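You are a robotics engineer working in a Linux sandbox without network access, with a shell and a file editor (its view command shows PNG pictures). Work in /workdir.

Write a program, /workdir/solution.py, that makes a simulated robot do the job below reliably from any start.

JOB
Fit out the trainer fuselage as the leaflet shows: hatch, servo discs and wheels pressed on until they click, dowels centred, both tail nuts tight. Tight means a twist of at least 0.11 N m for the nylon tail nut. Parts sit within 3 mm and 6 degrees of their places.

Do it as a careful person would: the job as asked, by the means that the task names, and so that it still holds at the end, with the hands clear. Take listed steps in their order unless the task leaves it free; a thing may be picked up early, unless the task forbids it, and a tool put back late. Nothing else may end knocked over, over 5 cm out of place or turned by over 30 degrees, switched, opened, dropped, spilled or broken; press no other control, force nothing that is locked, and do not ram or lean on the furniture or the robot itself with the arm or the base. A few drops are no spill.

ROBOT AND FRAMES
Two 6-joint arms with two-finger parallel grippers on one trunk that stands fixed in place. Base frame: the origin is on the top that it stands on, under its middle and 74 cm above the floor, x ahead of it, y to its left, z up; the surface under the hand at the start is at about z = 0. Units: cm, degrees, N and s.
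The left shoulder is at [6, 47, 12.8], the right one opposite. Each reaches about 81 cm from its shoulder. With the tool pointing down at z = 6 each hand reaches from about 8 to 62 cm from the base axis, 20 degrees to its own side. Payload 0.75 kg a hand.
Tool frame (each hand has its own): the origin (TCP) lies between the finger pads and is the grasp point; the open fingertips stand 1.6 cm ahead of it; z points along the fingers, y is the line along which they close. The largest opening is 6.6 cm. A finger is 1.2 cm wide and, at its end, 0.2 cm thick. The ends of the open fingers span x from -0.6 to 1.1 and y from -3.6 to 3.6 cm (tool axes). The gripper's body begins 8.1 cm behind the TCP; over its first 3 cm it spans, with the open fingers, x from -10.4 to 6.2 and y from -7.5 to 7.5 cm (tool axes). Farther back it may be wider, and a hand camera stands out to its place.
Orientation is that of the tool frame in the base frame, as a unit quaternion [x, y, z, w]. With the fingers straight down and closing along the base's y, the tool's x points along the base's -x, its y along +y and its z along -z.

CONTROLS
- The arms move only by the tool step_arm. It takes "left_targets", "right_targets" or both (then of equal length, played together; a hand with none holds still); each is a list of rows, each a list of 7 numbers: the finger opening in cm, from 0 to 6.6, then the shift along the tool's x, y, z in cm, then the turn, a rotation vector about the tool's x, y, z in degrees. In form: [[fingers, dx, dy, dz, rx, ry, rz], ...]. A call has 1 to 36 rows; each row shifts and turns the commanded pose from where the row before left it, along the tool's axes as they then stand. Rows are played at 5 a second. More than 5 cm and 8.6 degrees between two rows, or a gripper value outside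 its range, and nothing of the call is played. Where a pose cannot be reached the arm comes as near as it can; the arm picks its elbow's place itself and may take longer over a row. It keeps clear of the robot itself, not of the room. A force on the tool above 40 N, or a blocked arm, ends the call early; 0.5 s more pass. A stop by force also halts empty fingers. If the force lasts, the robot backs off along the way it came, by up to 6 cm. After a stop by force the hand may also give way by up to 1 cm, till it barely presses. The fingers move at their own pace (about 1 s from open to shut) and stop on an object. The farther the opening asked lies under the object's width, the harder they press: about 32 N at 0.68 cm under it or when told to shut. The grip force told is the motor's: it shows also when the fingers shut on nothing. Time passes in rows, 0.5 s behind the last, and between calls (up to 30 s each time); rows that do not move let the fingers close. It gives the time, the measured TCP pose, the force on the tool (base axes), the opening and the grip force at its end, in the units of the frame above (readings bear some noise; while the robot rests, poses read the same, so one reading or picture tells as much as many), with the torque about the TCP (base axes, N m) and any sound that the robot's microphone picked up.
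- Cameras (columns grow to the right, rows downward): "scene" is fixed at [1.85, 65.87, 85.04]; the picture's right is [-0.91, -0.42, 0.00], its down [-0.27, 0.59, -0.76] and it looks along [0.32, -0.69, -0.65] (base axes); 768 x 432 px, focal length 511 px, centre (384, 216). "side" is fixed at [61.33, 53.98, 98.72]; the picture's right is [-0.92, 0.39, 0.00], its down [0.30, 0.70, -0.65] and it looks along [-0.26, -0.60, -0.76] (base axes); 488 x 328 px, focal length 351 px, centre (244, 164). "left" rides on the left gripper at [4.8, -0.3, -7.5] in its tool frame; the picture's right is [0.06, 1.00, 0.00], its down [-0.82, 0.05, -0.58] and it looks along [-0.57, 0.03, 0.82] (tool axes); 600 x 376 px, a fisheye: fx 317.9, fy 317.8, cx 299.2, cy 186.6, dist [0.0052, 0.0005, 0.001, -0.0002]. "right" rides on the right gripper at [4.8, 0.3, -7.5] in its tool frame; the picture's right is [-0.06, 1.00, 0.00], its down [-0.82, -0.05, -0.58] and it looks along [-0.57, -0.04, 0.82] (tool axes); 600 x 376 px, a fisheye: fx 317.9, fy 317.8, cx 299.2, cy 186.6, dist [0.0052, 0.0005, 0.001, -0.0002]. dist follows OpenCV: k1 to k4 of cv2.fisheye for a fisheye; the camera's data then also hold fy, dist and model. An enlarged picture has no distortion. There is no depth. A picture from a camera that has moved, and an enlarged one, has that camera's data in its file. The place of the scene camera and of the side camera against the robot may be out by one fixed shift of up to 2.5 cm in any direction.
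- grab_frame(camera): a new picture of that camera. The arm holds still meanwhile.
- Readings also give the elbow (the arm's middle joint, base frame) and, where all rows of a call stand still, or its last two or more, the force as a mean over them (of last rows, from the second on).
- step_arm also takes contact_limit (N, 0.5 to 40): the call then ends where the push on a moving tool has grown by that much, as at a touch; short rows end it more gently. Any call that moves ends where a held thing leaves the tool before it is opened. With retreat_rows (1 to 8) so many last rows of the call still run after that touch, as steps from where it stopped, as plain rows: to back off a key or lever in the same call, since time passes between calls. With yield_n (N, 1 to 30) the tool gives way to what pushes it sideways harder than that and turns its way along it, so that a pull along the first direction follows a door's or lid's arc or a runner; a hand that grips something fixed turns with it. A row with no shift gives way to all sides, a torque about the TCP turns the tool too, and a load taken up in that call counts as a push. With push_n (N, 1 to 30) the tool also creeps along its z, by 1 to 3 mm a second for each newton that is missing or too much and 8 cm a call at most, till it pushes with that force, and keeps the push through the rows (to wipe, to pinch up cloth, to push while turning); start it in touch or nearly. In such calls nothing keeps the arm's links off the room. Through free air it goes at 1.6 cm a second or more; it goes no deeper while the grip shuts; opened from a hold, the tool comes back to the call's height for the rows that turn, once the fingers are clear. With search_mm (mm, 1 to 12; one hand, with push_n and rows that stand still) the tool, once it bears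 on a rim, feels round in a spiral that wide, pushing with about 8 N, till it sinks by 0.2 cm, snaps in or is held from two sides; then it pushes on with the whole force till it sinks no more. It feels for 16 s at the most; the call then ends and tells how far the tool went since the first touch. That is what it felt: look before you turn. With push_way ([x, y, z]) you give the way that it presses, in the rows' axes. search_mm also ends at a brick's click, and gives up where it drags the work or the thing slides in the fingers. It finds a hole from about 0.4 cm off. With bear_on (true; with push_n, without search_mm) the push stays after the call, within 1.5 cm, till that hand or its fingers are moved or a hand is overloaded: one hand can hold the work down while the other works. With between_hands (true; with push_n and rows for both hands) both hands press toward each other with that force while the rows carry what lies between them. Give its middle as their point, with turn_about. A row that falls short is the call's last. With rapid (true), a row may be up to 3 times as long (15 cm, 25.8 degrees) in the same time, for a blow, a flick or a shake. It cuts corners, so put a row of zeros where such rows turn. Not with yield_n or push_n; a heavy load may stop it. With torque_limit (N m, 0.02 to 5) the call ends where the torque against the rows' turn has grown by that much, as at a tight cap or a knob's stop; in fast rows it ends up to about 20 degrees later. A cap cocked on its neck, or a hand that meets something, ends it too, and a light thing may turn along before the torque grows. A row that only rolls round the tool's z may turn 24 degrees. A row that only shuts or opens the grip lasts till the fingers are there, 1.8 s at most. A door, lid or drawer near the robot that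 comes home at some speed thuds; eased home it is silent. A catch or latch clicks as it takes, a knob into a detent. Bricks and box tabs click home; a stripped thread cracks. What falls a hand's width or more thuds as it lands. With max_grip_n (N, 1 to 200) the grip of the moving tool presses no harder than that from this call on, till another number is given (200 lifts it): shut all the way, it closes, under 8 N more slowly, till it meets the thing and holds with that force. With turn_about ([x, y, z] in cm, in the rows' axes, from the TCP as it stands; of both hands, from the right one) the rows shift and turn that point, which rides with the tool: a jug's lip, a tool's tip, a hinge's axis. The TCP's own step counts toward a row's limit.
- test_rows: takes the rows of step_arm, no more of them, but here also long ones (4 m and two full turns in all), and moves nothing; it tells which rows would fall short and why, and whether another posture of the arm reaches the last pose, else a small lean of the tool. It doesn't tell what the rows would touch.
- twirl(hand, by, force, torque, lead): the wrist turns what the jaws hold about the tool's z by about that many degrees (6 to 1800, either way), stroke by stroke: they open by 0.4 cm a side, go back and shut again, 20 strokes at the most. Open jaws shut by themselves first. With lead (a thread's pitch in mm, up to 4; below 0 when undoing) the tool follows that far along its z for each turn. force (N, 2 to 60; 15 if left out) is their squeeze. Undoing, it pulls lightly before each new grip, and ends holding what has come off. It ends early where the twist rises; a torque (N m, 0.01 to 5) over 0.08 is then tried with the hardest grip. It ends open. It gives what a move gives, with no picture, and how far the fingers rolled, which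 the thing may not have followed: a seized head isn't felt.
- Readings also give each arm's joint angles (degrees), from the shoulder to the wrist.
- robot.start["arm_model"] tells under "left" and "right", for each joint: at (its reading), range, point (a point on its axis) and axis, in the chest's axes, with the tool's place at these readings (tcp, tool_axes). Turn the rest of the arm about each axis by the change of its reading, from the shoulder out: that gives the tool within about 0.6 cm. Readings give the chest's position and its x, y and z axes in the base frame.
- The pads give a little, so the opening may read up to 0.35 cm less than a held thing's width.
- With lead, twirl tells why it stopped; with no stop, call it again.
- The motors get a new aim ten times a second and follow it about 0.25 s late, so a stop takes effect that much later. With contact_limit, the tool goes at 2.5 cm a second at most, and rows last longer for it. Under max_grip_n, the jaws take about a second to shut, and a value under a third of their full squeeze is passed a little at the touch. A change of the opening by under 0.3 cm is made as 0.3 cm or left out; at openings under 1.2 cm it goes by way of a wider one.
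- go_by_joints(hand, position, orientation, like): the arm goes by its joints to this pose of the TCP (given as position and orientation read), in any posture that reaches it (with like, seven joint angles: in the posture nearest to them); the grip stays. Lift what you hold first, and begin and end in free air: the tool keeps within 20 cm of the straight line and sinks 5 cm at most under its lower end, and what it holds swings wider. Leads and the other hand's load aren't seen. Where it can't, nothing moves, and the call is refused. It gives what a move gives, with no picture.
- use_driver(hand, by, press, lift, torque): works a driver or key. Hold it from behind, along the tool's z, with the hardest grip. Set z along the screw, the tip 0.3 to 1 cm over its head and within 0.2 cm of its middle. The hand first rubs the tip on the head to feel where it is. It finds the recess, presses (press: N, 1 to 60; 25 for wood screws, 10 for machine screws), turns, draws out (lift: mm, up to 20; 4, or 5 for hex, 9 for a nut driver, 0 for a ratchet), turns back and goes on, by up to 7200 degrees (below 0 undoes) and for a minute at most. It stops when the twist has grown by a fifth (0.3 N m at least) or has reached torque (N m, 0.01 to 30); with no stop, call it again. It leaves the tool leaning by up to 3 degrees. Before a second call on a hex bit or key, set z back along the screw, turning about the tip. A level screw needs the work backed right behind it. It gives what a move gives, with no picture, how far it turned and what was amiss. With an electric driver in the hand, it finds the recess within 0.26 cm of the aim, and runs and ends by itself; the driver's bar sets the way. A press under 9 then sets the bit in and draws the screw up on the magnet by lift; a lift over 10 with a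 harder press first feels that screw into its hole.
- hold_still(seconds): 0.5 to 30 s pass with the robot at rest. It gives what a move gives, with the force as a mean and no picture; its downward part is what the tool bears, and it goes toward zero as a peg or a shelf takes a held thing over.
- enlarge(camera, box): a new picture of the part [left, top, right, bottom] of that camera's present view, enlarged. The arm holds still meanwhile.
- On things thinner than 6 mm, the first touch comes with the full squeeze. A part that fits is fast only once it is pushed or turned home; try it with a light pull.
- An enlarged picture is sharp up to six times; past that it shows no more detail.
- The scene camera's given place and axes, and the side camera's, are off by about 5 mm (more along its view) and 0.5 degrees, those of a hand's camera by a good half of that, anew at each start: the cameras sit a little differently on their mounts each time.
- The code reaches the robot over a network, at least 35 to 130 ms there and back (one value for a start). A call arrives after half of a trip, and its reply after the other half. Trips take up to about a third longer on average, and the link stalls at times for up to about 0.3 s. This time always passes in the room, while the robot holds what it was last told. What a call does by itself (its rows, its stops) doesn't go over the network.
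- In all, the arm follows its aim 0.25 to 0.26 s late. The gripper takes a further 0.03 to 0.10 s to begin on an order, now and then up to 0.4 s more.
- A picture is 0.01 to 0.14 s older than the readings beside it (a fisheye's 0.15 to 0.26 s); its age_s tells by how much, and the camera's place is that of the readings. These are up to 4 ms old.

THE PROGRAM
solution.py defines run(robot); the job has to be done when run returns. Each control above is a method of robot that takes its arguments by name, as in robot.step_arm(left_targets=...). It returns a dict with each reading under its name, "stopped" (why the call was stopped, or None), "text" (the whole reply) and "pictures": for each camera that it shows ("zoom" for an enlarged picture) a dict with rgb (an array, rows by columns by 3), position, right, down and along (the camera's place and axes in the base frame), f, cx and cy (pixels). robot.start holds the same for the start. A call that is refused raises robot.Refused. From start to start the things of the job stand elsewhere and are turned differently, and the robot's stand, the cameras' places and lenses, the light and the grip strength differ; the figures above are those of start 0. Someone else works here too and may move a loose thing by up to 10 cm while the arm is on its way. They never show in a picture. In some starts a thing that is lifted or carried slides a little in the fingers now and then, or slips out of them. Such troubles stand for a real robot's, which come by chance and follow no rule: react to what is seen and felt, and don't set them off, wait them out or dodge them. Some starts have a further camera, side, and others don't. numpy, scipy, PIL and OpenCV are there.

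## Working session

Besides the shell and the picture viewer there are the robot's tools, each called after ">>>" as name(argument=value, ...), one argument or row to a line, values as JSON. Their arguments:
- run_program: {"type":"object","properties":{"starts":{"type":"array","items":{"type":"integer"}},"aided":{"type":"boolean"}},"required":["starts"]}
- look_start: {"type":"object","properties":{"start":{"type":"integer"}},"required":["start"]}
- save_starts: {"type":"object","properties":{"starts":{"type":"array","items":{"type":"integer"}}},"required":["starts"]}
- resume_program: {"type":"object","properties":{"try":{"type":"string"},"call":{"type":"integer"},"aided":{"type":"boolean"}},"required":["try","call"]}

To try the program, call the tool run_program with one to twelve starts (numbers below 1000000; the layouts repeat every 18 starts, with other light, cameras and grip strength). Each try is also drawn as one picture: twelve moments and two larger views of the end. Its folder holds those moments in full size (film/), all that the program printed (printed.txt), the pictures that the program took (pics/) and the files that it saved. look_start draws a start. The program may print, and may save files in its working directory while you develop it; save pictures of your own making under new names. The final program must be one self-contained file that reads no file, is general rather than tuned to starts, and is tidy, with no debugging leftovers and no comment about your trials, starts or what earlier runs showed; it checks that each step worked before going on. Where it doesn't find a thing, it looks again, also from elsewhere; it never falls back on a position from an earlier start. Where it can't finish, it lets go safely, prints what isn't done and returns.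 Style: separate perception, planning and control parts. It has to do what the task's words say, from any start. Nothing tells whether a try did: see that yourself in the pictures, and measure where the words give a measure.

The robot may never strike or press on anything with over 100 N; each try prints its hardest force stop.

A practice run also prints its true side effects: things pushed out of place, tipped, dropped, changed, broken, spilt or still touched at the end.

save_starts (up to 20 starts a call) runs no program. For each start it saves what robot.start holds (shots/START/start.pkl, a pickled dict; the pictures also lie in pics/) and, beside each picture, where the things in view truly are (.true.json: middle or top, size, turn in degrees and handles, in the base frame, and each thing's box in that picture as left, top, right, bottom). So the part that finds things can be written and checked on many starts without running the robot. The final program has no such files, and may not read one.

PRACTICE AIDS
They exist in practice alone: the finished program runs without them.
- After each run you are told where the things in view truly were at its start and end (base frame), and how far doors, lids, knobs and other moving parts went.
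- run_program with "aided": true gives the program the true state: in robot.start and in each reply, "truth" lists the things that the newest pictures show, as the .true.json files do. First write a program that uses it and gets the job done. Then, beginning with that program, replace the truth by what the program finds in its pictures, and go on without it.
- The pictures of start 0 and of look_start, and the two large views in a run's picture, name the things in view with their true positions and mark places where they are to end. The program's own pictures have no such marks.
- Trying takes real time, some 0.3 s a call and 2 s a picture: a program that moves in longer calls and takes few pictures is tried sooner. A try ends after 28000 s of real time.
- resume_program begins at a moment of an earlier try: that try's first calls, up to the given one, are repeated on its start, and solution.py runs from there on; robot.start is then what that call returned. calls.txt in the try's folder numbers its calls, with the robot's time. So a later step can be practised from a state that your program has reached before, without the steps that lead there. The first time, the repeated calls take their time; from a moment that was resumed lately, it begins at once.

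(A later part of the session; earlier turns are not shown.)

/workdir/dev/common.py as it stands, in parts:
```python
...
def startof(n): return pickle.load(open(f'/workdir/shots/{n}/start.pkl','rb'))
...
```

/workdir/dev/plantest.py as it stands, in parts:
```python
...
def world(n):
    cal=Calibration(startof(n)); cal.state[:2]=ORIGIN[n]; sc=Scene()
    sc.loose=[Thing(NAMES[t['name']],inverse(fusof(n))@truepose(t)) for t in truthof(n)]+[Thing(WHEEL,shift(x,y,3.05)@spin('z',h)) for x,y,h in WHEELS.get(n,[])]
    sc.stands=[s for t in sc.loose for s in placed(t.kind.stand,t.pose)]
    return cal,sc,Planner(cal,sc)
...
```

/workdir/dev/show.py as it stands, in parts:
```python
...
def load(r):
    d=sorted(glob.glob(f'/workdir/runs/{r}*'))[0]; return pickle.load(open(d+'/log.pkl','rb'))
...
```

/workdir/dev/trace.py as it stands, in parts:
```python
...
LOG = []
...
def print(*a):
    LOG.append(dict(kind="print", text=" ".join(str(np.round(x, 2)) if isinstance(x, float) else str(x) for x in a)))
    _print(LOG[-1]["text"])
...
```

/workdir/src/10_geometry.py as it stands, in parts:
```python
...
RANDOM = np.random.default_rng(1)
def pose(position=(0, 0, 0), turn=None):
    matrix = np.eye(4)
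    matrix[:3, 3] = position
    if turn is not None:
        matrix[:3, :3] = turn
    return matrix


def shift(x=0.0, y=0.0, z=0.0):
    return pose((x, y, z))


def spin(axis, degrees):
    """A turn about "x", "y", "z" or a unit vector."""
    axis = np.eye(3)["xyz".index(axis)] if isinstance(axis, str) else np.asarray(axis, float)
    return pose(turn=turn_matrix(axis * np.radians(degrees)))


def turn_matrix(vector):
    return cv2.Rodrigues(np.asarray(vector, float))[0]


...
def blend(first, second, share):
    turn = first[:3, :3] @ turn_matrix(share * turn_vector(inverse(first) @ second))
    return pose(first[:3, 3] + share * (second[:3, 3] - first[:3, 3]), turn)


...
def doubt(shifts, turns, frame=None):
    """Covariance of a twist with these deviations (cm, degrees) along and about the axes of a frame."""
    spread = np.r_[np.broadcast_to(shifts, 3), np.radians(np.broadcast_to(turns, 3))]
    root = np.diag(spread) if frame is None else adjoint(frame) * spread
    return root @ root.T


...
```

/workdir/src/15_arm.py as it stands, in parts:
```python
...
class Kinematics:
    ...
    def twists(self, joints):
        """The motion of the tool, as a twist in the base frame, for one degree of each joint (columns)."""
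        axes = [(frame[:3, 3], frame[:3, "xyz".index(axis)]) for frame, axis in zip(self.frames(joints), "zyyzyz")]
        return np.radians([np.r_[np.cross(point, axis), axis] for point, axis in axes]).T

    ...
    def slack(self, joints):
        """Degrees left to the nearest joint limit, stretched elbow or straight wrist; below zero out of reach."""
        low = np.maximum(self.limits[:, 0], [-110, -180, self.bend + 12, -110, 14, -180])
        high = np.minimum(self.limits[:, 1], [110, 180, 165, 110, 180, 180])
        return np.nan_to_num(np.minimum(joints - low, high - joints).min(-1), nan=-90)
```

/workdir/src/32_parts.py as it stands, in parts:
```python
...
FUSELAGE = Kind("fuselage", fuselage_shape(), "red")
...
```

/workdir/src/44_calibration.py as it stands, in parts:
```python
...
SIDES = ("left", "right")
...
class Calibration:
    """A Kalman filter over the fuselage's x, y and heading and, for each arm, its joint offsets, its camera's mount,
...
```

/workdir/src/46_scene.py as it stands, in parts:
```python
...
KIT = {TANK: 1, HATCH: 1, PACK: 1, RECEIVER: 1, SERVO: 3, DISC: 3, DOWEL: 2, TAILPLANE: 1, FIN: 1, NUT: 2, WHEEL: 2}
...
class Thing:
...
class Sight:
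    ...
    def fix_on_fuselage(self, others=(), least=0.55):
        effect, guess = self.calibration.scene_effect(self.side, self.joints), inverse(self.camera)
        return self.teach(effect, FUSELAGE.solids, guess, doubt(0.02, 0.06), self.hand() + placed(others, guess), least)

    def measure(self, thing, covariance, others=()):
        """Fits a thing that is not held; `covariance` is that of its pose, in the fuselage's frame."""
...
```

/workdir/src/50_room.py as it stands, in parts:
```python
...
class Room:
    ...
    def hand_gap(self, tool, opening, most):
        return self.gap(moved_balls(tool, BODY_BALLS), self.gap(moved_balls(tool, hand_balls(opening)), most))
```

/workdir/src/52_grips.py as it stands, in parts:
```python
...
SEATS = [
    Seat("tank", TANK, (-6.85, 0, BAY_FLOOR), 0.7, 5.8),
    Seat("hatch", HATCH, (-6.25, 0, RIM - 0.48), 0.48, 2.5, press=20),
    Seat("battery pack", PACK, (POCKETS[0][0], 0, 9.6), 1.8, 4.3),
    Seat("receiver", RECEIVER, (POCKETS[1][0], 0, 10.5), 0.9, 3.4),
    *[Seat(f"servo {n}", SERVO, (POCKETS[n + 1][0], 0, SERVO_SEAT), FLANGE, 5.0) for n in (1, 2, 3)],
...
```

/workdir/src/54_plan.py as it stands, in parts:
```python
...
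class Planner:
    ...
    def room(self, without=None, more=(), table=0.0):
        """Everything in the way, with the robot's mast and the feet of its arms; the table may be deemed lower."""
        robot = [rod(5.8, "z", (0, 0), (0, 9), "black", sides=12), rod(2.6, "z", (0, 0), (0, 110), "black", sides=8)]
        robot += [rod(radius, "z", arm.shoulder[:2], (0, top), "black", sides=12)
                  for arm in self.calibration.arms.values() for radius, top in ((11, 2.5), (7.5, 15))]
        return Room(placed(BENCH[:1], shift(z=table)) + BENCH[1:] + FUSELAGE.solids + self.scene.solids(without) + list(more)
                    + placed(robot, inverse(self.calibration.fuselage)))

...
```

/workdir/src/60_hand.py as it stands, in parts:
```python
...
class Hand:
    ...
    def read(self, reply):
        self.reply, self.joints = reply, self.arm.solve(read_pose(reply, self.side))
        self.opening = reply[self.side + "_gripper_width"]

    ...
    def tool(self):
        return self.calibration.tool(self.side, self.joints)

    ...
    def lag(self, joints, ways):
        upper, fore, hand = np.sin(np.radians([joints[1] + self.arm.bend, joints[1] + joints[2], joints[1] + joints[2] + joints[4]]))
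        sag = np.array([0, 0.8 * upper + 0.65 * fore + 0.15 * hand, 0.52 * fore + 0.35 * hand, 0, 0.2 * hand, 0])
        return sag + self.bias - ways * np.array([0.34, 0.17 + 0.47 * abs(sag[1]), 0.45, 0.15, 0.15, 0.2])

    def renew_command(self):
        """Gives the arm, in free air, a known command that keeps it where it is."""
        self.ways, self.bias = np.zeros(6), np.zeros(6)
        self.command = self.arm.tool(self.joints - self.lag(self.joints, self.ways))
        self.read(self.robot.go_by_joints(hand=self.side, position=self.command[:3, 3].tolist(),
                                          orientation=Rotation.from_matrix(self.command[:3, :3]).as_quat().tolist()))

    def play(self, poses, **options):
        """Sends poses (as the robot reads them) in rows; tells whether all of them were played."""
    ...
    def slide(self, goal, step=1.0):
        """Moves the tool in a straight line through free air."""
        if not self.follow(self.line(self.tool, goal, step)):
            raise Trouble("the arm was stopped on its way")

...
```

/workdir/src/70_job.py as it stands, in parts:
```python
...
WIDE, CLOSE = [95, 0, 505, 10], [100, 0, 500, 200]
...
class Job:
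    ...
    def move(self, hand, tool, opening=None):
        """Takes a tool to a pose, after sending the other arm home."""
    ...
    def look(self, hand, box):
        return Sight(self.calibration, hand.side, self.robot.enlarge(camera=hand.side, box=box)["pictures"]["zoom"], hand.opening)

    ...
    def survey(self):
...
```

```bash
cd /workdir && cat src/44_calibration.py src/46_scene.py src/50_room.py; cat build.sh dev/trace.py dev/x1.py dev/show.py dev/plantest.py dev/common.py
```

```text
# ======================================================================================================
# PERCEPTION: where the hands truly are. From here on, poses are in the fuselage's frame.
# ======================================================================================================
SIDES = ("left", "right")


def read_pose(readings, side):
    return pose(readings[side + "_position"], Rotation.from_quat(readings[side + "_orientation"]).as_matrix())


def twist_spread(centimetres, degrees):
    return np.r_[[centimetres] * 3, [np.radians(degrees)] * 3]


class Calibration:
    """A Kalman filter over the fuselage's x, y and heading and, for each arm, its joint offsets, its camera's mount,
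    its footing, and a remainder that holds only near the posture in which it was seen."""
    OFFSETS, MOUNT, FOOTING, REMAINDER = np.arange(24).reshape(4, 6)
    ARM_SPREAD = np.r_[0.8, 0.4, 0.4, 2.5, 2.5, 2.5, twist_spread(0.3, 0.3), twist_spread(0.1, 0.12), twist_spread(0.06, 0.13)]

    def __init__(self, start):
        self.arms = {side: Kinematics(start, side) for side in SIDES}
        self.drawn_mounts = {side: inverse(read_pose(start, side)) @ Picture(start["pictures"][side]).camera for side in SIDES}
        self.first = {"left": 3, "right": 27}
        self.postures = {side: np.zeros(6) for side in SIDES}
        self.state = np.r_[42.0, 12.0, 90.0, np.zeros(48)]
        self.covariance = np.diag(np.r_[1.5, 1.5, 2, self.ARM_SPREAD, self.ARM_SPREAD] ** 2)

    @property
    def fuselage(self):
        """Its pose in the robot's base frame."""
        return shift(*self.state[:2]) @ spin("z", self.state[2])

    def move_fuselage(self, change):
        found = self.fuselage @ change
        self.state[:3] = *found[:2, 3], heading(found)

    def value(self, side, part):
        return self.state[self.first[side] + part]

    def mount(self, side):
        return twist_pose(self.value(side, self.MOUNT)) @ self.drawn_mounts[side]

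    def base(self, side):
        shoulder = pose(self.arms[side].shoulder)
        return inverse(self.fuselage) @ shoulder @ twist_pose(self.value(side, self.FOOTING)) @ inverse(shoulder)

    def links(self, side, joints):
        """The true frames of the joints and, last, of the tool, at these joint readings."""
        frames = self.base(side) @ np.array(self.arms[side].frames(joints + self.value(side, self.OFFSETS)))
        frames[-1] = frames[-1] @ twist_pose(self.value(side, self.REMAINDER))
        return frames

    def tool(self, side, joints):
        return self.links(side, joints)[-1]

    def joints(self, side, tools):
        """The joint readings at which the tool truly has these poses."""
        bare = inverse(self.base(side)) @ tools @ inverse(twist_pose(self.value(side, self.REMAINDER)))
        return self.arms[side].solve(bare) - self.value(side, self.OFFSETS)

    def arrive(self, side, joints):
        """Lets the remainder fade with the way that the arm has gone."""
        kept = np.exp(-np.linalg.norm(joints - self.postures[side]) / 60)
        slots, self.postures[side] = self.first[side] + self.REMAINDER, joints
        self.state[slots] *= kept
        self.covariance[slots] *= kept
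        self.covariance[:, slots] *= kept
        self.covariance[slots, slots] += (1 - kept ** 2) * self.ARM_SPREAD[self.REMAINDER] ** 2

    def scene_effect(self, side, joints):
        """How a change of the state moves the fuselage and the table in the camera's frame."""
        arm, tool = self.arms[side], self.fuselage @ self.tool(side, joints)
        effect = np.zeros((6, len(self.state)))
        effect[:, :3] = adjoint(pose(self.fuselage[:3, 3]))[:, [0, 1, 5]] * [1, 1, np.radians(1)]
        effect[:, self.first[side]:][:, :24] = -np.c_[
            arm.twists(joints + self.value(side, self.OFFSETS)), adjoint(tool), adjoint(pose(arm.shoulder)), adjoint(tool)]
        return adjoint(inverse(tool @ self.mount(side))) @ effect

    def finger_effect(self, side):
        effect = np.zeros((6, len(self.state)))
        effect[:, self.first[side] + self.MOUNT] = -adjoint(inverse(self.mount(side)))
        return effect

    def spread(self, effect):
        return effect @ self.covariance @ effect.T

    def learn(self, effect, guess, prior, found):
        """Takes in a fit that began from this guess and covariance."""
        gain = self.covariance @ effect.T @ np.linalg.inv(prior)
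        self.state = self.state + gain @ pose_twist(found.pose @ inverse(guess))
        self.covariance = self.covariance + gain @ (found.covariance - prior) @ gain.T
        self.covariance += np.diag(np.r_[0, 0, 0, 0.01 * self.ARM_SPREAD, 0.01 * self.ARM_SPREAD] ** 2)


# ======================================================================================================
# PERCEPTION: the things on the bench, and what one picture tells about them
# ======================================================================================================
KIT = {TANK: 1, HATCH: 1, PACK: 1, RECEIVER: 1, SERVO: 3, DISC: 3, DOWEL: 2, TAILPLANE: 1, FIN: 1, NUT: 2, WHEEL: 2}
BENCH = [solid.prepare() for solid in bench_shape()]
OVERHEAD = [solid for solid in FUSELAGE.solids if solid.points[:, 2].min() > 2.5]


class Thing:
    def __init__(self, kind, where, merit=1.0):
        self.kind, self.pose, self.merit = kind, where, merit

    @property
    def centre(self):
        return apply(self.pose, self.kind.centre)

    def solids(self):
        return placed(self.kind.solids, self.pose)

    def leeway(self, centimetres, degrees):
        """The covariance of its pose if it may have shifted and turned that much on the table."""
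        return doubt([centimetres, centimetres, 0.03], [0.3, 0.3, degrees if self.kind.period else 0.1], pose(self.centre))

    def footprint(self):
        return cv2.convexHull(apply(self.pose, self.kind.points)[:, :2].astype(np.float32))

    def overlaps(self, other):
        if np.linalg.norm(self.centre - other.centre) > self.kind.radius + other.kind.radius:
            return False
        first, second = self.footprint(), other.footprint()
        return cv2.intersectConvexConvex(first, second)[0] > 0.15 * min(cv2.contourArea(first), cv2.contourArea(second))


class Scene:
    def __init__(self):
        self.loose, self.fitted, self.stands = [], [], []

    def solids(self, without=None):
        return self.stands + [solid for thing in self.loose + self.fitted if thing is not without for solid in thing.solids()]

    def missing(self, kind):
        return KIT[kind] - sum(thing.kind is kind for thing in self.loose + self.fitted)

    def adopt(self, candidates):
        """Takes the likeliest of these for the things that are missing; each place is explained only once."""
        adopted = []
        for thing in sorted(candidates, key=lambda c: -c.merit * c.kind.radius ** 0.15):
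            if self.missing(thing.kind) and not any(thing.overlaps(other) for other in self.loose):
                self.loose.append(thing)
                adopted.append(thing)
        return adopted


class Sight:
    """A picture from a hand's camera."""

    def __init__(self, calibration, side, data, opening):
        self.calibration, self.side, self.picture, self.opening = calibration, side, Picture(data), opening
        self.joints = calibration.arms[side].solve(self.picture.camera @ inverse(calibration.drawn_mounts[side]))
        calibration.arrive(side, self.joints)
        self.carried = []

    @property
    def camera(self):
        return self.calibration.tool(self.side, self.joints) @ self.calibration.mount(self.side)

    def hand(self):
        """The fingers and their load, in the camera's frame."""
        return placed(finger_shape(self.opening) + self.carried, inverse(self.calibration.mount(self.side)))

    def colouring(self, hiding=()):
        return Colouring(self.picture, self.camera, self.hand() + placed(hiding, inverse(self.camera)))

    def shows(self, thing):
        """Whether a thing lies in the picture, hidden neither by the hand nor by the fuselage."""
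        points = apply(inverse(self.camera) @ thing.pose, thing.kind.points[::1 + len(thing.kind.points) // 30])
        depth = cast(self.hand() + placed(FUSELAGE.solids, inverse(self.camera)), points)[0]
        return np.mean(self.picture.contains(self.picture.project(points), 5) & (depth > 0.99)) > 0.9

    def teach(self, effect, solids, guess, noise, others, least):
        prior = self.calibration.spread(effect) + noise
        found = fit([self.picture], solids, guess, prior, others)
        good = found.quality > least and found.count > 60 and found.surprise < 6.5
        if good:
            self.calibration.learn(effect, guess, prior, found)
        return good

    def fix_on_fingers(self):
        guess = inverse(self.calibration.mount(self.side))
        return self.teach(self.calibration.finger_effect(self.side), finger_shape(self.opening), guess, doubt(0.03, 0.1), [], 0.5)

    def fix_on_fuselage(self, others=(), least=0.55):
        effect, guess = self.calibration.scene_effect(self.side, self.joints), inverse(self.camera)
        return self.teach(effect, FUSELAGE.solids, guess, doubt(0.02, 0.06), self.hand() + placed(others, guess), least)

    def measure(self, thing, covariance, others=()):
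        """Fits a thing that is not held; `covariance` is that of its pose, in the fuselage's frame."""
        view = inverse(self.camera)
        prior = carried(covariance, view) + self.calibration.spread(self.calibration.scene_effect(self.side, self.joints))
        found = fit([self.picture], thing.kind.solids, view @ thing.pose, prior,
                    self.hand() + placed(FUSELAGE.solids + list(others), view), 300)
        found.pose, found.covariance = self.camera @ found.pose, carried(found.covariance, self.camera)
        return found

    def measure_held(self, kind, hold, covariance, others=()):
        """Fits a held thing; its pose `hold` and the covariance are in the tool's frame."""
        mount, self.carried = self.calibration.mount(self.side), []
        found = fit([self.picture], kind.solids, inverse(mount) @ hold, carried(covariance, inverse(mount)),
                    self.hand() + placed(FUSELAGE.solids + list(others), inverse(self.camera)))
        found.pose, found.covariance = mount @ found.pose, carried(found.covariance, mount)
        self.carried = placed(kind.solids, found.pose if found.quality > 0.5 else hold)
        return found

    def candidates(self, kinds):
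        """What may be things of these kinds on the table."""
        colouring, found = self.colouring(OVERHEAD), []
        for kind in kinds:
            for rest in kind.rests:
                tried = []
                for score, where in notice(kind, rest, colouring):
                    thing, turn = Thing(kind, where), heading(where @ inverse(rest))
                    if any(np.linalg.norm(thing.centre - at) < 0.8 and abs(wrap(turn - way, kind.period or 1)) < 30 for at, way in tried):
                        continue
                    tried.append((thing.centre, turn))
                    seen = self.measure(thing, thing.leeway(0.3, 6))
                    if seen.quality > 0.5 and score * seen.quality > 0.3:
                        found.append(Thing(kind, seen.pose, score * seen.quality))
        return found


# ======================================================================================================
# PLANNING: room to move
# ======================================================================================================
def skin(solids, spacing, margin=0.0):
    """Balls (x, y, z, radius) spread over the surface of solids."""
    points = []
    for solid in solids:
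        for corners in solid.points[ConvexHull(solid.points).simplices]:
            n = int(1.5 * np.linalg.norm(corners - np.roll(corners, 1, 0), axis=1).max() / spacing) + 1
            points.append(np.array([(i, j, n - i - j) for i in range(n + 1) for j in range(n + 1 - i)]) @ corners / n)
    points = np.vstack(points)
    points = points[np.argsort(-np.linalg.norm(points - points.mean(0), axis=1))]
    points = points[np.unique(np.floor(points / spacing), axis=0, return_index=True)[1]]
    return np.c_[points, np.full(len(points), margin)]


def moved_balls(matrix, balls):
    return np.c_[apply(matrix, balls[:, :3]), balls[:, 3]]


FINGER_BALLS = np.vstack([skin(finger_shape(0)[:1], 0.55), skin(finger_shape(0)[1:2], 1.2)])
FINGER_BALLS[:, 3] = 0.03 * (1.6 - FINGER_BALLS[:, 2])
BODY_BALLS = skin(gripper_shape(), 1.5, 0.4)


def hand_balls(opening):
    finger = FINGER_BALLS + [0, opening / 2, 0, 0]
    return np.vstack([finger, finger * [1, -1, 1, 1]])


def arm_balls(links):
    """The upper arm and the forearm, from the frames of the joints."""
    shoulder, elbow, wrist = links[[1, 2, 4], :3, 3]
    knuckle = shoulder + links[1, :3, 2] * (links[1, :3, 2] @ (elbow - shoulder))
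    return np.c_[np.vstack([np.linspace(shoulder, knuckle, 7)[3:], np.linspace(elbow, wrist, 8)]), np.full(12, 4.2)]


class Room:
    """Solids to keep clear of."""

    def __init__(self, solids):
        self.solids = [solid.prepare() for solid in solids]
        self.low = np.array([solid.points.min(0) for solid in self.solids])
        self.high = np.array([solid.points.max(0) for solid in self.solids])

    def gap(self, balls, most):
        """The least distance between balls and solids, as far as it is less than `most`."""
        points, radii = balls[:, :3], balls[:, 3]
        low, high = (points - radii[:, None]).min(0), (points + radii[:, None]).max(0)
        apart = np.linalg.norm(np.maximum(np.maximum(self.low - high, low - self.high), 0), axis=1)
        for index in np.argsort(apart):
            if apart[index] >= max(most, 1e-6):
                break
            beyond = np.maximum(self.low[index] - points, points - self.high[index])
            boxed = np.maximum(beyond, 0)
            boxed = np.sqrt(np.einsum("ij,ij->i", boxed, boxed))
            near = np.nonzero(boxed - radii < max(most, 1e-6))[0]
            if len(near):
                planes = self.solids[index].planes
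                distance = (points[near] @ planes[:, :3].T + planes[:, 3]).max(1)
                most = min(most, (np.where(boxed[near] > 0, np.maximum(distance, boxed[near]), distance) - radii[near]).min())
        return most

    def hand_gap(self, tool, opening, most):
        return self.gap(moved_balls(tool, BODY_BALLS), self.gap(moved_balls(tool, hand_balls(opening)), most))
#!/bin/sh
# usage: build.sh [dev files...]
cd /workdir && cat src/*.py "$@" > solution.py && python -m py_compile solution.py && wc -l solution.py


# ---------------------------------------------------------------- development trace
import pickle, time, traceback
np.set_printoptions(precision=2, suppress=True, linewidth=220)
LOG = []
def _wrap(cls, name, after):
    inner = getattr(cls, name)
    def outer(self, *a, **k):
        r = inner(self, *a, **k)
        after(self, r, *a, **k)
        return r
    setattr(cls, name, outer)
def _caller(n=3):
    return "/".join(f.name for f in traceback.extract_stack()[-n - 6:-2] if f.name not in ("outer", "<lambda>", "_caller", "<module>"))
def _play(h, r, poses, **k):
    LOG.append(dict(kind="play", by=_caller(), side=h.side, n=len(poses), options=k, ok=r, joints=h.joints, aim=h.arm.solve(poses[-1]), ways=h.ways.copy(),
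                    tool=h.tool, fingers=h.fingers, reply={a: b for a, b in h.reply.items() if a != "pictures"}))
_wrap(Hand, "play", _play)
def _homed(h, r, goal, way, point, tol):
    LOG.append(dict(kind="homed", miss=h.miss(goal, point), t=h.reply["t"]))
_wrap(Hand, "home_in", _homed)
_sight_init = Sight.__init__
def _init(self, cal, side, data, opening):
    _sight_init(self, cal, side, data, opening)
    self.number = sum(l["kind"] == "sight" for l in LOG)
    LOG.append(dict(kind="sight", by=_caller(), side=side, number=self.number, data={**data, "rgb": cv2.imencode(".png", data["rgb"])[1]}, opening=opening,
                    state=cal.state.copy(), covariance=cal.covariance.copy(), camera=self.camera))
Sight.__init__ = _init
_fit = fit
def fit(pictures, solids, guess, covariance, others=(), count=450):
    r = _fit(pictures, solids, guess, covariance, others, count)
    by = _caller()
    if "candidates" not in by and "notice" not in by:
        name = next((k.name for k in [FUSELAGE, *KIT] if k.solids is solids), "fingers")
        LOG.append(dict(kind="fit", by=by, name=name, guess=guess, prior=covariance, pose=r.pose, covariance=r.covariance, quality=r.quality, count=r.count,
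                        surprise=r.surprise, sight=sum(l["kind"] == "sight" for l in LOG) - 1))
    return r
_print = print
def print(*a):
    LOG.append(dict(kind="print", text=" ".join(str(np.round(x, 2)) if isinstance(x, float) else str(x) for x in a)))
    _print(LOG[-1]["text"])
_run = run
def run(robot):
    began = time.time()
    try:
        globals().get("experiment", _run)(robot)
    except Exception:
        print(traceback.format_exc()[-900:])
    pickle.dump(LOG, open("log.pkl", "wb"))
    print("real", round(time.time() - began), "cpu", round(time.process_time()))
def experiment(robot):
    job = Job(robot); job.survey()
    print([k.name for k in KIT if job.scene.missing(k)], job.calibration.state[:3])
    for seat in SEATS[0:10]:
        job.fit_part(seat)
exec(open('/workdir/dev/common.py').read())
KN={k.name:k for k in [FUSELAGE,*KIT]}
def load(r):
    d=sorted(glob.glob(f'/workdir/runs/{r}*'))[0]; return pickle.load(open(d+'/log.pkl','rb'))
def pic(L,n):
    s=[l for l in L if l['kind']=='sight'][n]; return Picture({**s['data'],'rgb':cv2.imdecode(s['data']['rgb'],1)})
def overlay(L,n,gamma=0.8):
    p=pic(L,n); s=[l for l in L if l['kind']=='sight'][n]; img=(255*(p.rgb/255.)**gamma).astype(np.uint8)
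    for l in L:
        if l['kind']=='fit' and l['sight']==n:
            sol=KN[l['name']].solids if l['name'] in KN else finger_shape(s['opening'])
            img=draw(p,placed(sol,l['pose']),img=img,count=300,col=(255,0,255) if l['name']!='fuselage' else (0,255,0))
    img=np.ascontiguousarray(img[::-1,::-1]); cv2.putText(img,str(n),(5,20),0,.7,(255,255,0),2); return img
def text(L,a=0,b=9999):
    for i,l in enumerate(L):
        if not a<=i<b: continue
        by='/'.join(l.get('by','').split('/')[-3:])
        if l['kind']=='play':
            r=l['reply']; s=l['side']; T=l['tool']
            print(i,f"t{r['t']} {s[0]} {by} n{l['n']}",l['options'] or '','tip',apply(T,[.3,0,1.6]),'lag',l['joints']-l['aim'],''.join('-+'[w] for w in l['ways']),'F',np.array(r[s+'_force']),f"o{r[s+'_gripper_width']}",r['stopped'] or '',r.get('sound') or '')
        elif l['kind']=='fit':
            d=inverse(l['guess'])@l['pose']; c=KN[l['name']].centre if l['name'] in KN and l['name']!='fuselage' else inverse(l['guess'])[:3,:]@[0,0,12,1]
            print(i,f"  fit s{l['sight']} {l['name']} q{l['quality']:.2f} n{l['count']} s{l['surprise']:.1f} d",apply(d,c)-c,np.degrees(turn_vector(d)))
        elif l['kind']=='homed': print(i,'  homed',l['miss'])
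        elif l['kind']=='print': print(i,'>>',l['text'][:200])
if __name__=='__main__':
    L=load(sys.argv[1])
    if len(sys.argv)>2 and sys.argv[2]=='p': 
        ns=list(map(int,sys.argv[3:])); sheet([overlay(L,n) for n in ns],'/workdir/v/a.png',3 if len(ns)!=4 else 2,1 if len(ns)<=6 else .8,rot=False)
    else: text(L,*map(int,sys.argv[2:]))
exec(open('/workdir/dev/common.py').read())
KN={k.name:k for k in KIT}
WHEELS={0:[(13,26,22),(21,29,22)],1:[(5,26,23),(13,29,23)],2:[(12,18,37),(19,24,37)],3:[(14,27,-21),(6,30,-21)],4:[(16,26,153),(24,22,153)],5:[(7,28,29),(14,32,29)],9:[(13,20,21),(21,24,21)],10:[(7,30,-4),(15.6,29.4,-4)],11:[(12,15,5),(21,16,5)],13:[(13,18,-12),(21,16,-12)],14:[(14,18,10),(23,19,10)]}
def world(n):
    cal=Calibration(startof(n)); cal.state[:2]=ORIGIN[n]; sc=Scene()
    sc.loose=[Thing(NAMES[t['name']],inverse(fusof(n))@truepose(t)) for t in truthof(n)]+[Thing(WHEEL,shift(x,y,3.05)@spin('z',h)) for x,y,h in WHEELS.get(n,[])]
    sc.stands=[s for t in sc.loose for s in placed(t.kind.stand,t.pose)]
    return cal,sc,Planner(cal,sc)
def tilt(T): return np.degrees(np.arccos(-T[2,2]))
if __name__=='__main__':
  for n in map(int,sys.argv[1:]):
    cal,sc,pl=world(n); o=[]; t0=time.time(); tr=0
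    for seat in SEATS:
        for k in range(3):
            things=[t for t in sc.loose if t.kind is seat.kind]
            if not things: break
            try: p=pl.choose(things,seat)
            except Trouble as e: o.append(seat.name+' NONE'); break
            T=p.seated@p.grip.tool; t1=time.time()
            try: r=pl.route(p.side,cal.joints(p.side,shift(z=2.5)@p.pick()),cal.joints(p.side,p.seat.before(p.seat.clear)@T),np.vstack([hand_balls(p.grip.width),moved_balls(inverse(p.grip.tool),SKINS[seat.kind])]),p.thing)
            except Trouble: o.append('NOROUTE')
            tr+=time.time()-t1
            o.append(f"{seat.name[:2]}{'' if p.seat is seat else '>'}{p.side[0].upper()}{tilt(T):.0f}:{p.cost:.0f}"); p.thing.pose=p.seated
            if p.seat is seat: sc.loose.remove(p.thing); sc.fitted.append(p.thing); break
    print(n,ORIGIN[n],' '.join(o),f'{time.time()-t0:.0f}s/{tr:.0f}s',flush=True)
import sys,glob,pickle,time,json,os
from PIL import Image
for f in sorted(glob.glob('/workdir/src/*.py')): exec(compile(open(f).read(),f,'exec'))
np.set_printoptions(precision=2,suppress=True,linewidth=220)
def draw(pic,solids,others=(),col=(255,0,255),img=None,count=900):
    img=pic.rgb.copy() if img is None else img
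    o=Outline(pic,list(solids)+placed(others,np.eye(4),False),count)
    for p,k in zip(o.pixels,o.known):
        x,y=np.rint(p).astype(int); img[y,x]=col if k else (0,255,255)
    return img
def sheet(ims,out,cols=3,scale=1,rot=True):
    if os.path.exists(out): os.remove(out)
    ims=[np.ascontiguousarray(i[::-1,::-1]) if rot else i for i in ims]
    h=max(i.shape[0] for i in ims); w=max(i.shape[1] for i in ims); rows=(len(ims)+cols-1)//cols
    M=np.zeros((rows*h,cols*w,3),np.uint8)
    for k,i in enumerate(ims): M[k//cols*h:k//cols*h+i.shape[0],k%cols*w:k%cols*w+i.shape[1]]=i
    if scale!=1: M=cv2.resize(M,None,fx=scale,fy=scale,interpolation=cv2.INTER_AREA)
    Image.fromarray(M).save(out)
class NS(dict):
    __getattr__=dict.__getitem__
def rtool(r,h): return pose(r[h+'_position'],Rotation.from_quat(r[h+'_orientation']).as_matrix())
def bundle(build,P,sig,pics,poses,widths,pose_doubt=(1,3),others=None,prior_poses=None,verbose=True):
    "poses: camera<-model for each picture (list of lists of pictures allowed)"
    P=NS(P); P0=dict(P); names=[n for n in P if sig.get(n,sig['*'])>0]; sg=np.array([sig.get(n,sig['*']) for n in names]); poses=list(poses)
    for width in widths:
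        sol=build(P); base=[s.points for s in sol]; off=np.r_[0,np.cumsum([len(b) for b in base])]; B=np.vstack(base)
        D=np.array([(np.vstack([s.points for s in build(NS({**P,n:P[n]+1e-4}))])-B)/1e-4 for n in names])
        A=[];E=[];W=[]
        for k,(pl,T) in enumerate(zip(pics,poses)):
            pl=pl if isinstance(pl,list) else [pl]; Js=[];es=[];ws=[]
            for pic in pl:
                o=Outline(pic,placed(sol,T)+(placed(others[k],np.eye(4),False) if others else []),1500)
                if len(o.points)<5: continue
                d=D[:,off[o.source[:,0]]+o.source[:,1]]*(1-o.share)[:,None]+D[:,off[o.source[:,0]]+o.source[:,2]]*o.share[:,None]
                Jp=np.einsum('nij,ij->in',d,o.gradient()@T[:3,:3]); sc=1 if width<4 else 2
                Js.append(np.c_[Jp,o.jacobian()]); es.append(Evidence(o,int(3*width/sc+3),sc)); ws.append(o.weight)
            ev=es[0]; ev.offsets,ev.scores=np.vstack([e.offsets for e in es]),np.vstack([e.scores for e in es])
            A.append(np.vstack(Js)); E.append(ev); W.append(np.concatenate(ws))
        n=len(names); N=n+6*len(pics); x=np.zeros(N)
        for it in range(6):
            H=np.zeros((N,N)); g=np.zeros(N); H[:n,:n]=np.diag(1/sg**2); g[:n]=np.array([P0[m]-P[m] for m in names])/sg**2; q=[]
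            for k in range(len(pics)):
                ix=np.r_[np.arange(n),n+6*k+np.arange(6)]
                offs,mer=E[k].match(A[k]@x[ix],np.full(len(A[k]),width)); w=W[k]*mer/(width**2+1)
                H[np.ix_(ix,ix)]+=A[k].T@(A[k]*w[:,None]); g[ix]+=A[k].T@(w*offs)
                if prior_poses:
                    I=np.linalg.inv(prior_poses[k][1]); H[np.ix_(ix[n:],ix[n:])]+=I; g[ix[n:]]+=I@pose_twist(prior_poses[k][0]@inverse(poses[k]))
                else: H[ix[n:],ix[n:]]+=1/np.diag(doubt(*pose_doubt))
                q.append(mer@W[k]/W[k].sum())
            x=np.linalg.solve(H,g)
        for m,d in zip(names,x): P[m]+=d
        poses=[twist_pose(x[n+6*k:n+6*k+6])@T for k,T in enumerate(poses)]
    sd=np.sqrt(np.diag(np.linalg.inv(H)))
    if verbose:
        print('quality',np.array(q)); print(', '.join(f'{m}={P[m]:.3f}'+(f'(±{s:.2f})' if s>0.02 else '') for m,s in zip(names,sd)))
    return P,poses
def survey(n):
    f=glob.glob(f'/workdir/runs/01[34]_start{n}/log.pkl')
    return pickle.load(open(f[0],'rb')) if f else None
def startof(n): return pickle.load(open(f'/workdir/shots/{n}/start.pkl','rb'))
def truthof(n):
    out={}
    for f in glob.glob(f'/workdir/shots/{n}/pics/*.true.json'):
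        for t in json.load(open(f))['things']: out[(t['name'],*t['centre'])]=t
    return list(out.values())
ORIGIN={0:(44,2.5),1:(39,7.5),2:(39,17.5),3:(39,17.5),4:(44,2.5),5:(44,12.5),6:(39,17.5),7:(39,12.5),8:(39,17.5),9:(44,12.5),10:(44,12.5),11:(44,12.5),12:(44,12.5),13:(39,17.5),14:(44,17.5),15:(44,12.5),16:(39,17.5),17:(44,12.5)}
NAMES={'fuel tank':TANK,'receiver pack':PACK,'radio receiver':RECEIVER,'tray servo':SERVO,'wing dowel':DOWEL,'tailplane':TAILPLANE,'tail fin':FIN,'tank hatch':HATCH,'servo disc':DISC,'nylon tail nut':NUT}
def truepose(t):
    k=NAMES[t['name']]; R=spin('z',t['yaw']+180); c=apply(R,k.centre); return shift(t['centre'][0]-c[0],t['centre'][1]-c[1])@R@k.rests[0]
def fusof(n): return shift(*ORIGIN[n%18])@spin('z',90)
```

```bash
cd /workdir && sed -i "s/''.join('-+'\[w\] for w in l\['ways'\])/''.join('-+'[int(w>0)] for w in l['ways'])/; s/r.get('sound')/r.get('heard')/" dev/show.py && OMP_NUM_THREADS=1 python dev/show.py 018 128 147 && OMP_NUM_THREADS=1 python dev/show.py 018 215 235; cat runs/018_start0/calls.txt | sed -n 1,5p
```

```text
128 t182.6 r insert/home_in/follow n8  tip [-6.05 -0.07 14.66] lag [-0.27  2.01  0.05 -0.42  0.15  0.51] +-++-- F [9.7 8.9 1.6] o1.48  
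129 t184.8 r insert/home_in/follow n8  tip [-6.04  0.08 14.78] lag [-0.28  1.9   0.19 -0.18  0.1   0.39] +-++-- F [9.3 7.1 1.8] o1.48  
130 t186.9 r insert/home_in/follow n8  tip [-6.11 -0.04 14.77] lag [-0.42  2.24 -0.51  0.02  0.79  0.34] +-++-- F [8.5 7.2 2.3] o1.48  
131   homed [-0.04 -0.04  0.04]
132 t188.3 r insert/stroke/follow n4  tip [-6.01  0.07 14.06] lag [-0.24  1.97 -0.73 -0.27  0.94  0.41] +-++-- F [7.7 6.9 3.7] o1.48  
133 >> hatch miss [0.07 0.05 0.22] 
134 t190.9 r experiment/fit_part/insert n10 {'push_n': 20, 'push_way': [0.3889779311974025, 0.012329791971555325, 0.9211645592788112]} tip [-5.97 -0.   13.92] lag [-0.4  -0.87  5.22  0.84 -5.3  -1.66] +-++-- F [-2.1 -6.7 20.1] o1.5  snap
135 >> hatch pressed [ 0.16 -0.07  0.07] 
136 t191.8 r fit_part/insert/set_fingers n1  tip [-5.96 -0.35 13.86] lag [-0.66 -0.79  5.35  1.06 -6.09 -2.08] +-++-- F [-2.6 -5.8 16.1] o2.3  
137 t193.4 r insert/slide/follow n5  tip [-7.39  0.07 14.01] lag [ 0.82  1.66  7.59  0.65 -6.98 -2.26] ----++ F [6.9 7.  1. ] o2.3  
139   fit s24 fuselage q0.61 n167 s2.4 d [-0.14 -0.02  0.09] [-0.09 -0.1   0.07]
140   fit s24 hatch q0.82 n558 s1.6 d [ 0.13 -0.02  0.01] [-2.64 -2.64  0.32]
141 >> hatch seen 0.82 [-0.02  0.01  0.06] 0.03 -179.72
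142 t198.4 r go/travel/follow n20  tip [-25.7  16.9   2.9] lag [ 0.53  4.14  1.96 -0.66 -7.86  1.72] +-+--- F [ 4.1  4.6 12.9] o4.55  
144   fit s25 battery pack q0.91 n124 s3.1 d [-0.94  0.05  0.09] [ 0.32 -0.    5.72]
145 t199.5 r pick/home_in/follow n10  tip [-25.48  16.7    3.07] lag [ 2.91  2.25 -1.55 -1.61 -4.03  7.91] -++--+ F [-0.2  0.1  3. ] o4.58 stopped in row 2 (right hand): the force on the tool passed its limit at 45 N (the readings are from after the stop); the commanded pose is now the measured one 
146 >> battery pack the arm was stopped on its way
216   fit s34 fuselage q0.69 n262 s0.9 d [-0.   -0.01  0.02] [-0.05 -0.03 -0.02]
217   fit s34 receiver q0.89 n291 s0.5 d [-0.01 -0.01  0.06] [-0.88 -0.26 -0.01]
218 >> receiver seen 0.89 [ 0.05 -0.02  0.16] 0.87 0.1
219 t276.1 r go/travel/follow n23  tip [-33.39  22.34   6.48] lag [0.29 0.19 0.01 0.05 0.19 0.06] --++-+ F [3.6 2.4 0. ] o3.48  
221   fit s35 servo q0.96 n208 s0.7 d [-0.02 -0.08  0.02] [-0.23  0.05 -0.13]
222 t278.4 r pick/home_in/follow n8  tip [-33.19  22.63   4.5 ] lag [-0.06 -0.69  0.1   0.27 -0.    0.65] ++++-- F [0.  0.2 1.7] o3.48  
223 t280.6 r pick/home_in/follow n8  tip [-33.27  22.46   4.48] lag [ 0.18 -0.65  0.07  0.02 -0.09  0.99] ++++-- F [ 1.2 -0.4  2.2] o3.48  
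224   homed [ 0.03 -0.02 -0.02]
225 t281.9 r pick/stroke/follow n4  tip [-33.31  22.73   2.81] lag [-0.16 -0.68  0.07  0.31  0.21  0.29] ++++-- F [0.6 0.5 2.8] o3.48  
226 t283.1 r fit_part/pick/set_fingers n1  tip [-33.29  22.79   2.72] lag [-0.04 -0.49  0.11  0.34  0.14  0.25] ++++-- F [ 0.3 -1.2  3.2] o1.9  
227 >> servo grip miss [-0.07  0.12 -0.07] width -0.1
228 t284.4 r pick/slide/follow n4  tip [-33.28  22.87   5.18] lag [0.32 0.62 0.68 0.29 0.1  0.11] +---++ F [ 0.3 -0.5 -2.9] o1.9  
229 t288.3 r go/travel/follow n23  tip [-28.34   7.72  20.11] lag [  2.38 -21.95  24.85   1.28  -9.12   6.88] -+--+- F [2.2 0.9 2.2] o0.0 stopped in row 13 (right hand): the held thing left the tool; the commanded pose is now the measured one thud
230 >> lobals().get("experiment", _run)(robot)
    ~~~~~~~~~~~~~~~~~~~~~~~~~~~~~~~~~^^^^^^^
  File "solution.py", line 1648, in experiment
    job.fit_part(seat)
    ~~~~~~~~~~~~^^^^^^
  File "solution.py", 
1 0.8 s go_by_joints
2 1.5 s go_by_joints
3 5.2 s step_arm
4 7.9 s step_arm
5 8.0 s enlarge
```

```bash
cd /workdir && cat > dev/stiff.py <<'E'
exec(open('/workdir/dev/show.py').read().split("if __name__")[0])
for run,n in (('018',0),):
  L=load(run); cal=Calibration(startof(n))
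  for side in SIDES:
    arm=cal.arms[side]; X=[];Y=[];S=[]
    for i,l in enumerate(L):
        if l['kind']=='play' and l['side']==side and l['ok'] and not 134<=i<=146:
            r=l['reply']; q=l['joints']; T=arm.tool(q); tw=arm.twists(q)/np.radians(1)
            F=np.array(r[side+'_force']); M=np.array(r[side+'_moment'])*100+np.cross(T[:3,3],F)
            tau=tw.T@np.r_[F,M]/100
            h=Hand.__new__(Hand); h.arm=arm; h.bias=np.zeros(6)
            X.append(q-l['aim']); Y.append(tau); S.append(h.lag(q,np.zeros(6)))
    X,Y,S=map(np.array,(X,Y,S)); print(side,len(X))
    for j in range(6):
        A=np.c_[Y[:,j],np.ones(len(X))]; b=X[:,j]-S[:,j]; c=np.linalg.lstsq(A,b,rcond=None)[0]
        print(j,'deg/Nm %.2f off %.2f'%tuple(c),'res %.2f of %.2f'%((b-A@c).std(),b.std()),'tau sd %.2f'%Y[:,j].std(), 'corr %.2f'%np.corrcoef(Y[:,j],b)[0,1])
E
OMP_NUM_THREADS=1 python dev/stiff.py; OMP_NUM_THREADS=1 python dev/show.py 018 100 128 | cut -c1-200
```

```text
left 21
0 deg/Nm 0.61 off -0.11 res 0.30 of 0.35 tau sd 0.28 corr 0.48
1 deg/Nm 0.32 off -0.04 res 0.50 of 0.58 tau sd 0.89 corr 0.49
2 deg/Nm 0.12 off -0.22 res 0.25 of 0.31 tau sd 1.38 corr 0.56
3 deg/Nm 0.26 off 0.06 res 0.16 of 0.16 tau sd 0.13 corr 0.21
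4 deg/Nm 0.15 off 0.19 res 0.16 of 0.21 tau sd 0.96 corr 0.69
5 deg/Nm 2.50 off 0.02 res 0.19 of 0.23 tau sd 0.05 corr 0.58
right 68
0 deg/Nm 0.34 off -0.09 res 0.26 of 0.30 tau sd 0.43 corr 0.50
1 deg/Nm 0.16 off -0.46 res 0.61 of 0.65 tau sd 1.45 corr 0.35
2 deg/Nm 0.28 off -0.20 res 0.34 of 0.58 tau sd 1.74 corr 0.82
3 deg/Nm 0.13 off 0.07 res 0.31 of 0.32 tau sd 0.15 corr 0.06
4 deg/Nm -0.06 off 0.22 res 0.26 of 0.27 tau sd 1.05 corr -0.25
5 deg/Nm 2.24 off 0.15 res 0.27 of 0.29 tau sd 0.05 corr 0.38
100 >> tank miss [ 0.17  0.09 -0.06] 
101 t155.8 r fit_part/insert/set_fingers n1  tip [-6.64  0.11 10.45] lag [-0.15  0.84 -0.3  -0.08  0.42  0.22] ++++-- F [5.  4.5 6.5] o4.28  
102 t157.6 r insert/slide/follow n6  tip [-7.79  0.11 14.62] lag [ 0.29  1.74  1.56 -0.01 -0.43 -0.36] ---+++ F [ 0.7  0.  -3.2] o4.67  
104   fit s20 fuselage q0.68 n357 s1.1 d [-0.04 -0.01  0.01] [ 0.   -0.01  0.  ]
105   fit s20 tank q0.92 n259 s0.6 d [-0.07 -0.05  0.04] [-0.16  1.    0.02]
106 >> tank seen 0.92 [ 0.06  0.03 -0.  ] 0.65 0.56
107 t161.6 r go/travel/follow n15  tip [ 1.58 13.41  4.76] lag [-0.05  0.55  0.19  0.03  0.51 -0.01] ++++-+ F [-1.6 -2.4  1.8] o3.17  
109   fit s21 hatch q0.90 n500 s1.1 d [-0.01  0.01  0.04] [ 0.33 -0.06 -0.02]
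110 t163.8 r pick/home_in/follow n8  tip [ 2.48 13.15  3.18] lag [-0.21  0.55  0.75 -0.16  0.2   0.51] ++-+-- F [-3.  -5.6  0.4] o3.17  
111 t165.8 r pick/home_in/follow n7  tip [ 2.17 13.18  2.93] lag [-0.18  0.36  1.1  -0.38  0.2   0.53] ++-+-- F [-3.4 -7.2  0.4] o3.17  
112 t167.8 r pick/home_in/follow n7  tip [ 2.23 13.11  3.04] lag [-0.24  0.21  1.2  -0.47  0.31  0.36] ++-+-- F [-4.4 -8.1  1.4] o3.17  
113   homed [-0.09 -0.03  0.07]
114 t169.1 r pick/stroke/follow n4  tip [ 3.04 13.08  1.21] lag [-0.28  0.55  0.77 -0.68  0.46  0.31] ++-+-- F [-2.9 -8.2  1.1] o3.17  
115 t170.1 r fit_part/pick/set_fingers n1  tip [ 3.25 13.08  1.32] lag [-0.3   0.56  0.68 -0.15  0.14  0.22] ++-+-- F [-3.5 -5.2  1.2] o1.48  
116 >> hatch grip miss [ 0.25 -0.13  0.  ] width -0.12
117 t171.4 r pick/slide/follow n4  tip [ 3.3  13.1   3.57] lag [-0.22  2.11  1.04 -0.06  0.02 -0.1 ] +---++ F [-0.1  0.  -3.2] o1.48  
118 t176.0 r go/travel/follow n17  tip [-6.03 -0.18 16.19] lag [ 0.34  0.5   1.06 -0.25  0.19  0.11] -+-+++ F [-8.8 -6.8 -3.5] o1.48  
120   fit s22 hatch q0.90 n589 s1.2 d [-0.06  0.16  0.02] [-0.27  0.04 -0.24]
121   fit s22 fuselage q0.00 n0 s0.0 d [-0. -0.  0.] [0. 0. 0.]
122 t178.3 r insert/home_in/follow n8  tip [-5.98 -0.1  14.84] lag [-0.33  2.   -0.27 -0.26  0.5   0.45] +-++-- F [8.9 6.5 2.4] o1.48  
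123 t180.3 r insert/home_in/follow n7  tip [-6.09  0.07 14.59] lag [-0.15  1.97 -0.07 -0.68  0.43  0.64] +-++-- F [9.2 7.7 1.5] o1.48  
124   homed [-0.03  0.06 -0.14]
126   fit s23 hatch q0.90 n588 s0.0 d [0. 0. 0.] [0.02 0.02 0.01]
127   fit s23 fuselage q0.79 n29 s1.5 d [-0.03 -0.   -0.03] [-0.04  0.1   0.2 ]
```

```bash
cd /workdir && python - <<'E'
s=open('dev/trace.py').read()
s=s[:s.index('_run = run')]+'''import io, base64, zlib
CALLS = [0]
class Counted:
    def __init__(self, robot): self.robot, self.start, self.Refused = robot, robot.start, robot.Refused
    def __getattr__(self, name):
        def call(**k):
            CALLS[0] += 1
            r = getattr(self.robot, name)(**k)
            if name not in ("step_arm", "enlarge", "go_by_joints"):
                LOG.append(dict(kind="call", name=name, args=k, reply={a: b for a, b in r.items() if a != "pictures"}))
            if r.get("truth"): TRUTH[:] = r["truth"]
            return r
        return call
TRUTH = []
def _shared():
    return {**{k.name: k for k in KIT}, **{"seat " + s.name: s for s in SEATS}}
def checkpoint(job, name):
    out = io.BytesIO(); p = pickle.Pickler(out); ids = {id(v): k for k, v in _shared().items()}; ids[id(job.robot)] = "robot"
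    p.persistent_id = lambda o: ids.get(id(o)) or ("class " + o.__name__ if isinstance(o, type) and globals().get(o.__name__) is o and o.__module__ == __name__ else None)
    replies = {h: h.reply for h in job.hands.values()}
    for h in replies: h.reply = {a: b for a, b in h.reply.items() if a != "pictures"}
    p.dump(job)
    LOG.append(dict(kind="checkpoint", name=name, call=CALLS[0], data=zlib.compress(out.getvalue())))
def restore(robot, data=None):
    u = pickle.Unpickler(io.BytesIO(zlib.decompress(data or base64.b64decode(CHECKPOINT)))); shared = {**_shared(), "robot": robot}
    u.persistent_load = lambda k: globals()[k[6:]] if k.startswith("class ") else shared[k]
    return u.load()
_fit_part = Job.fit_part
def _checked(job, seat):
    checkpoint(job, seat.name)
    return _fit_part(job, seat)
Job.fit_part = _checked
_run = run
def run(robot):
    began = time.time()
    CALLS[0] = globals().get("FIRST_CALL", 0)
    try:
        globals().get("experiment", _run)(Counted(robot))
    except Exception:
        print(traceback.format_exc()[-700:])
    pickle.dump(LOG, open("log.pkl", "wb"))
    print("real", round(time.time() - began), "cpu", round(time.process_time()))
'''
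open('dev/trace.py','w').write(s)
s=open('dev/show.py').read()
s=s.replace("        elif l['kind']=='homed'","        elif l['kind']=='checkpoint': print(i,'==',l['name'],'call',l['call'])\n        elif l['kind']=='call': print(i,l['name'],l['args'],l['reply']['text'][:l['reply']['text'].find('t: ')][:400],l['reply'].get('heard'))\n        elif l['kind']=='homed'")
open('dev/show.py','w').write(s)
E
cat > dev/resume.py <<'E'
import sys,glob,pickle,base64
d=sorted(glob.glob(f'/workdir/runs/{sys.argv[1]}*'))[0]; L=pickle.load(open(d+'/log.pkl','rb'))
c=[l for l in L if l['kind']=='checkpoint' and l['name']==sys.argv[2]][-1]
open('/workdir/dev/ck.py','w').write(f"CHECKPOINT = {base64.b64encode(c['data'])!r}\nFIRST_CALL = {c['call']}\n"); print(d,c['call'])
E
cat > dev/x2.py <<'E'
def experiment(robot):
    job = Job(robot); job.survey()
    checkpoint(job, "surveyed")
    for side in ("right", "left"):
        hand = job.hands[side]; room = job.planner.room(table=-9)
        for x0, x1, y0, y1 in (((-45, -25, 9, 14), (-30, -10, 14, 30)) if side == "right" else ((0, 20, 9, 30),)):
            while True:
                tool = shift(RANDOM.uniform(x0, x1), RANDOM.uniform(y0, y1), 1.7) @ spin("z", -90) @ spin("y", 180 - 10)
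                if room.hand_gap(tool, 0, 3) > 2.2 and job.planner.slack(side, tool) > 10: break
            job.move(hand, shift(z=4) @ tool, 0.0)
            hand.slide(shift(z=0.5) @ tool); hand.renew_command()
            c = hand.command.copy(); job.look(hand, WIDE).fix_on_fuselage()
            for d, r in (((0, 0, -1.5), (0, 0, 0)), ((0, 0, -2.3), (0, 0, 0)), ((1, 0, -2.3), (0, 0, 0)), ((-1, 0, -2.3), (0, 0, 0)), ((0, 1.5, -2.3), (0, 0, 0)), ((0, -1.5, -2.3), (0, 0, 0)),
                         ((0, 0, -2.3), (6, 0, 0)), ((0, 0, -2.3), (-6, 0, 0)), ((0, 0, -2.3), (0, 5, 0)), ((0, 0, -2.3), (0, -5, 0)), ((0, 0, 1), (0, 0, 0))):
                g = pose(d) @ c @ shift(z=1.6) @ pose(turn=turn_matrix(np.radians(r))) @ shift(z=-1.6)
                if not hand.play([blend(hand.command, g, 0.5), g, g, g, g]): break
                job.look(hand, WIDE).measure(Thing(FUSELAGE, np.eye(4)), doubt(0.3, 1, pose(tool[:3, 3])))
            hand.slide(shift(z=4) @ tool); hand.renew_command()
E
./build.sh dev/trace.py dev/x2.py
```

```text
1694 solution.py
```

>>> run_program(
  starts=[1],
)

```text
start 1: the simulator could not run this start; take another
```

```bash
cd /workdir; ls -t runs | head -3; d=runs/$(ls -t runs | head -1); ls $d; tail -3 $d/calls.txt; cat $d/printed.txt
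```

```text
019_start1
018_start0
017_start2
pics
printed.txt
solution.pytail: cannot open 'runs/019_start1/calls.txt' for reading: No such file or directory
```

```bash
cd /workdir && ls runs/019_start1/pics | tail -4; ls runs/019_start1/pics | wc -l; cat > /tmp/t.py <<'E'
exec(open('/workdir/dev/plantest.py').read().split("if __name__")[0])
cal,sc,pl=world(1); room=pl.room(table=-9)
for side,(x0,x1,y0,y1) in (('right',(-45,-25,9,14)),('right',(-30,-10,14,30)),('left',(0,20,9,30))):
    ok=0
    for _ in range(300):
        tool = shift(RANDOM.uniform(x0, x1), RANDOM.uniform(y0, y1), 1.7) @ spin("z", -90) @ spin("y", 180 - 10)
        ok+= room.hand_gap(tool, 0, 3) > 2.2 and pl.slack(side, tool) > 10
    print(side,ok)
E
OMP_NUM_THREADS=1 timeout 100 python /tmp/t.py
```

```text
032_zoom.json
032_zoom.png
035_zoom.json
035_zoom.png
30
right 0
right 92
left 6
```

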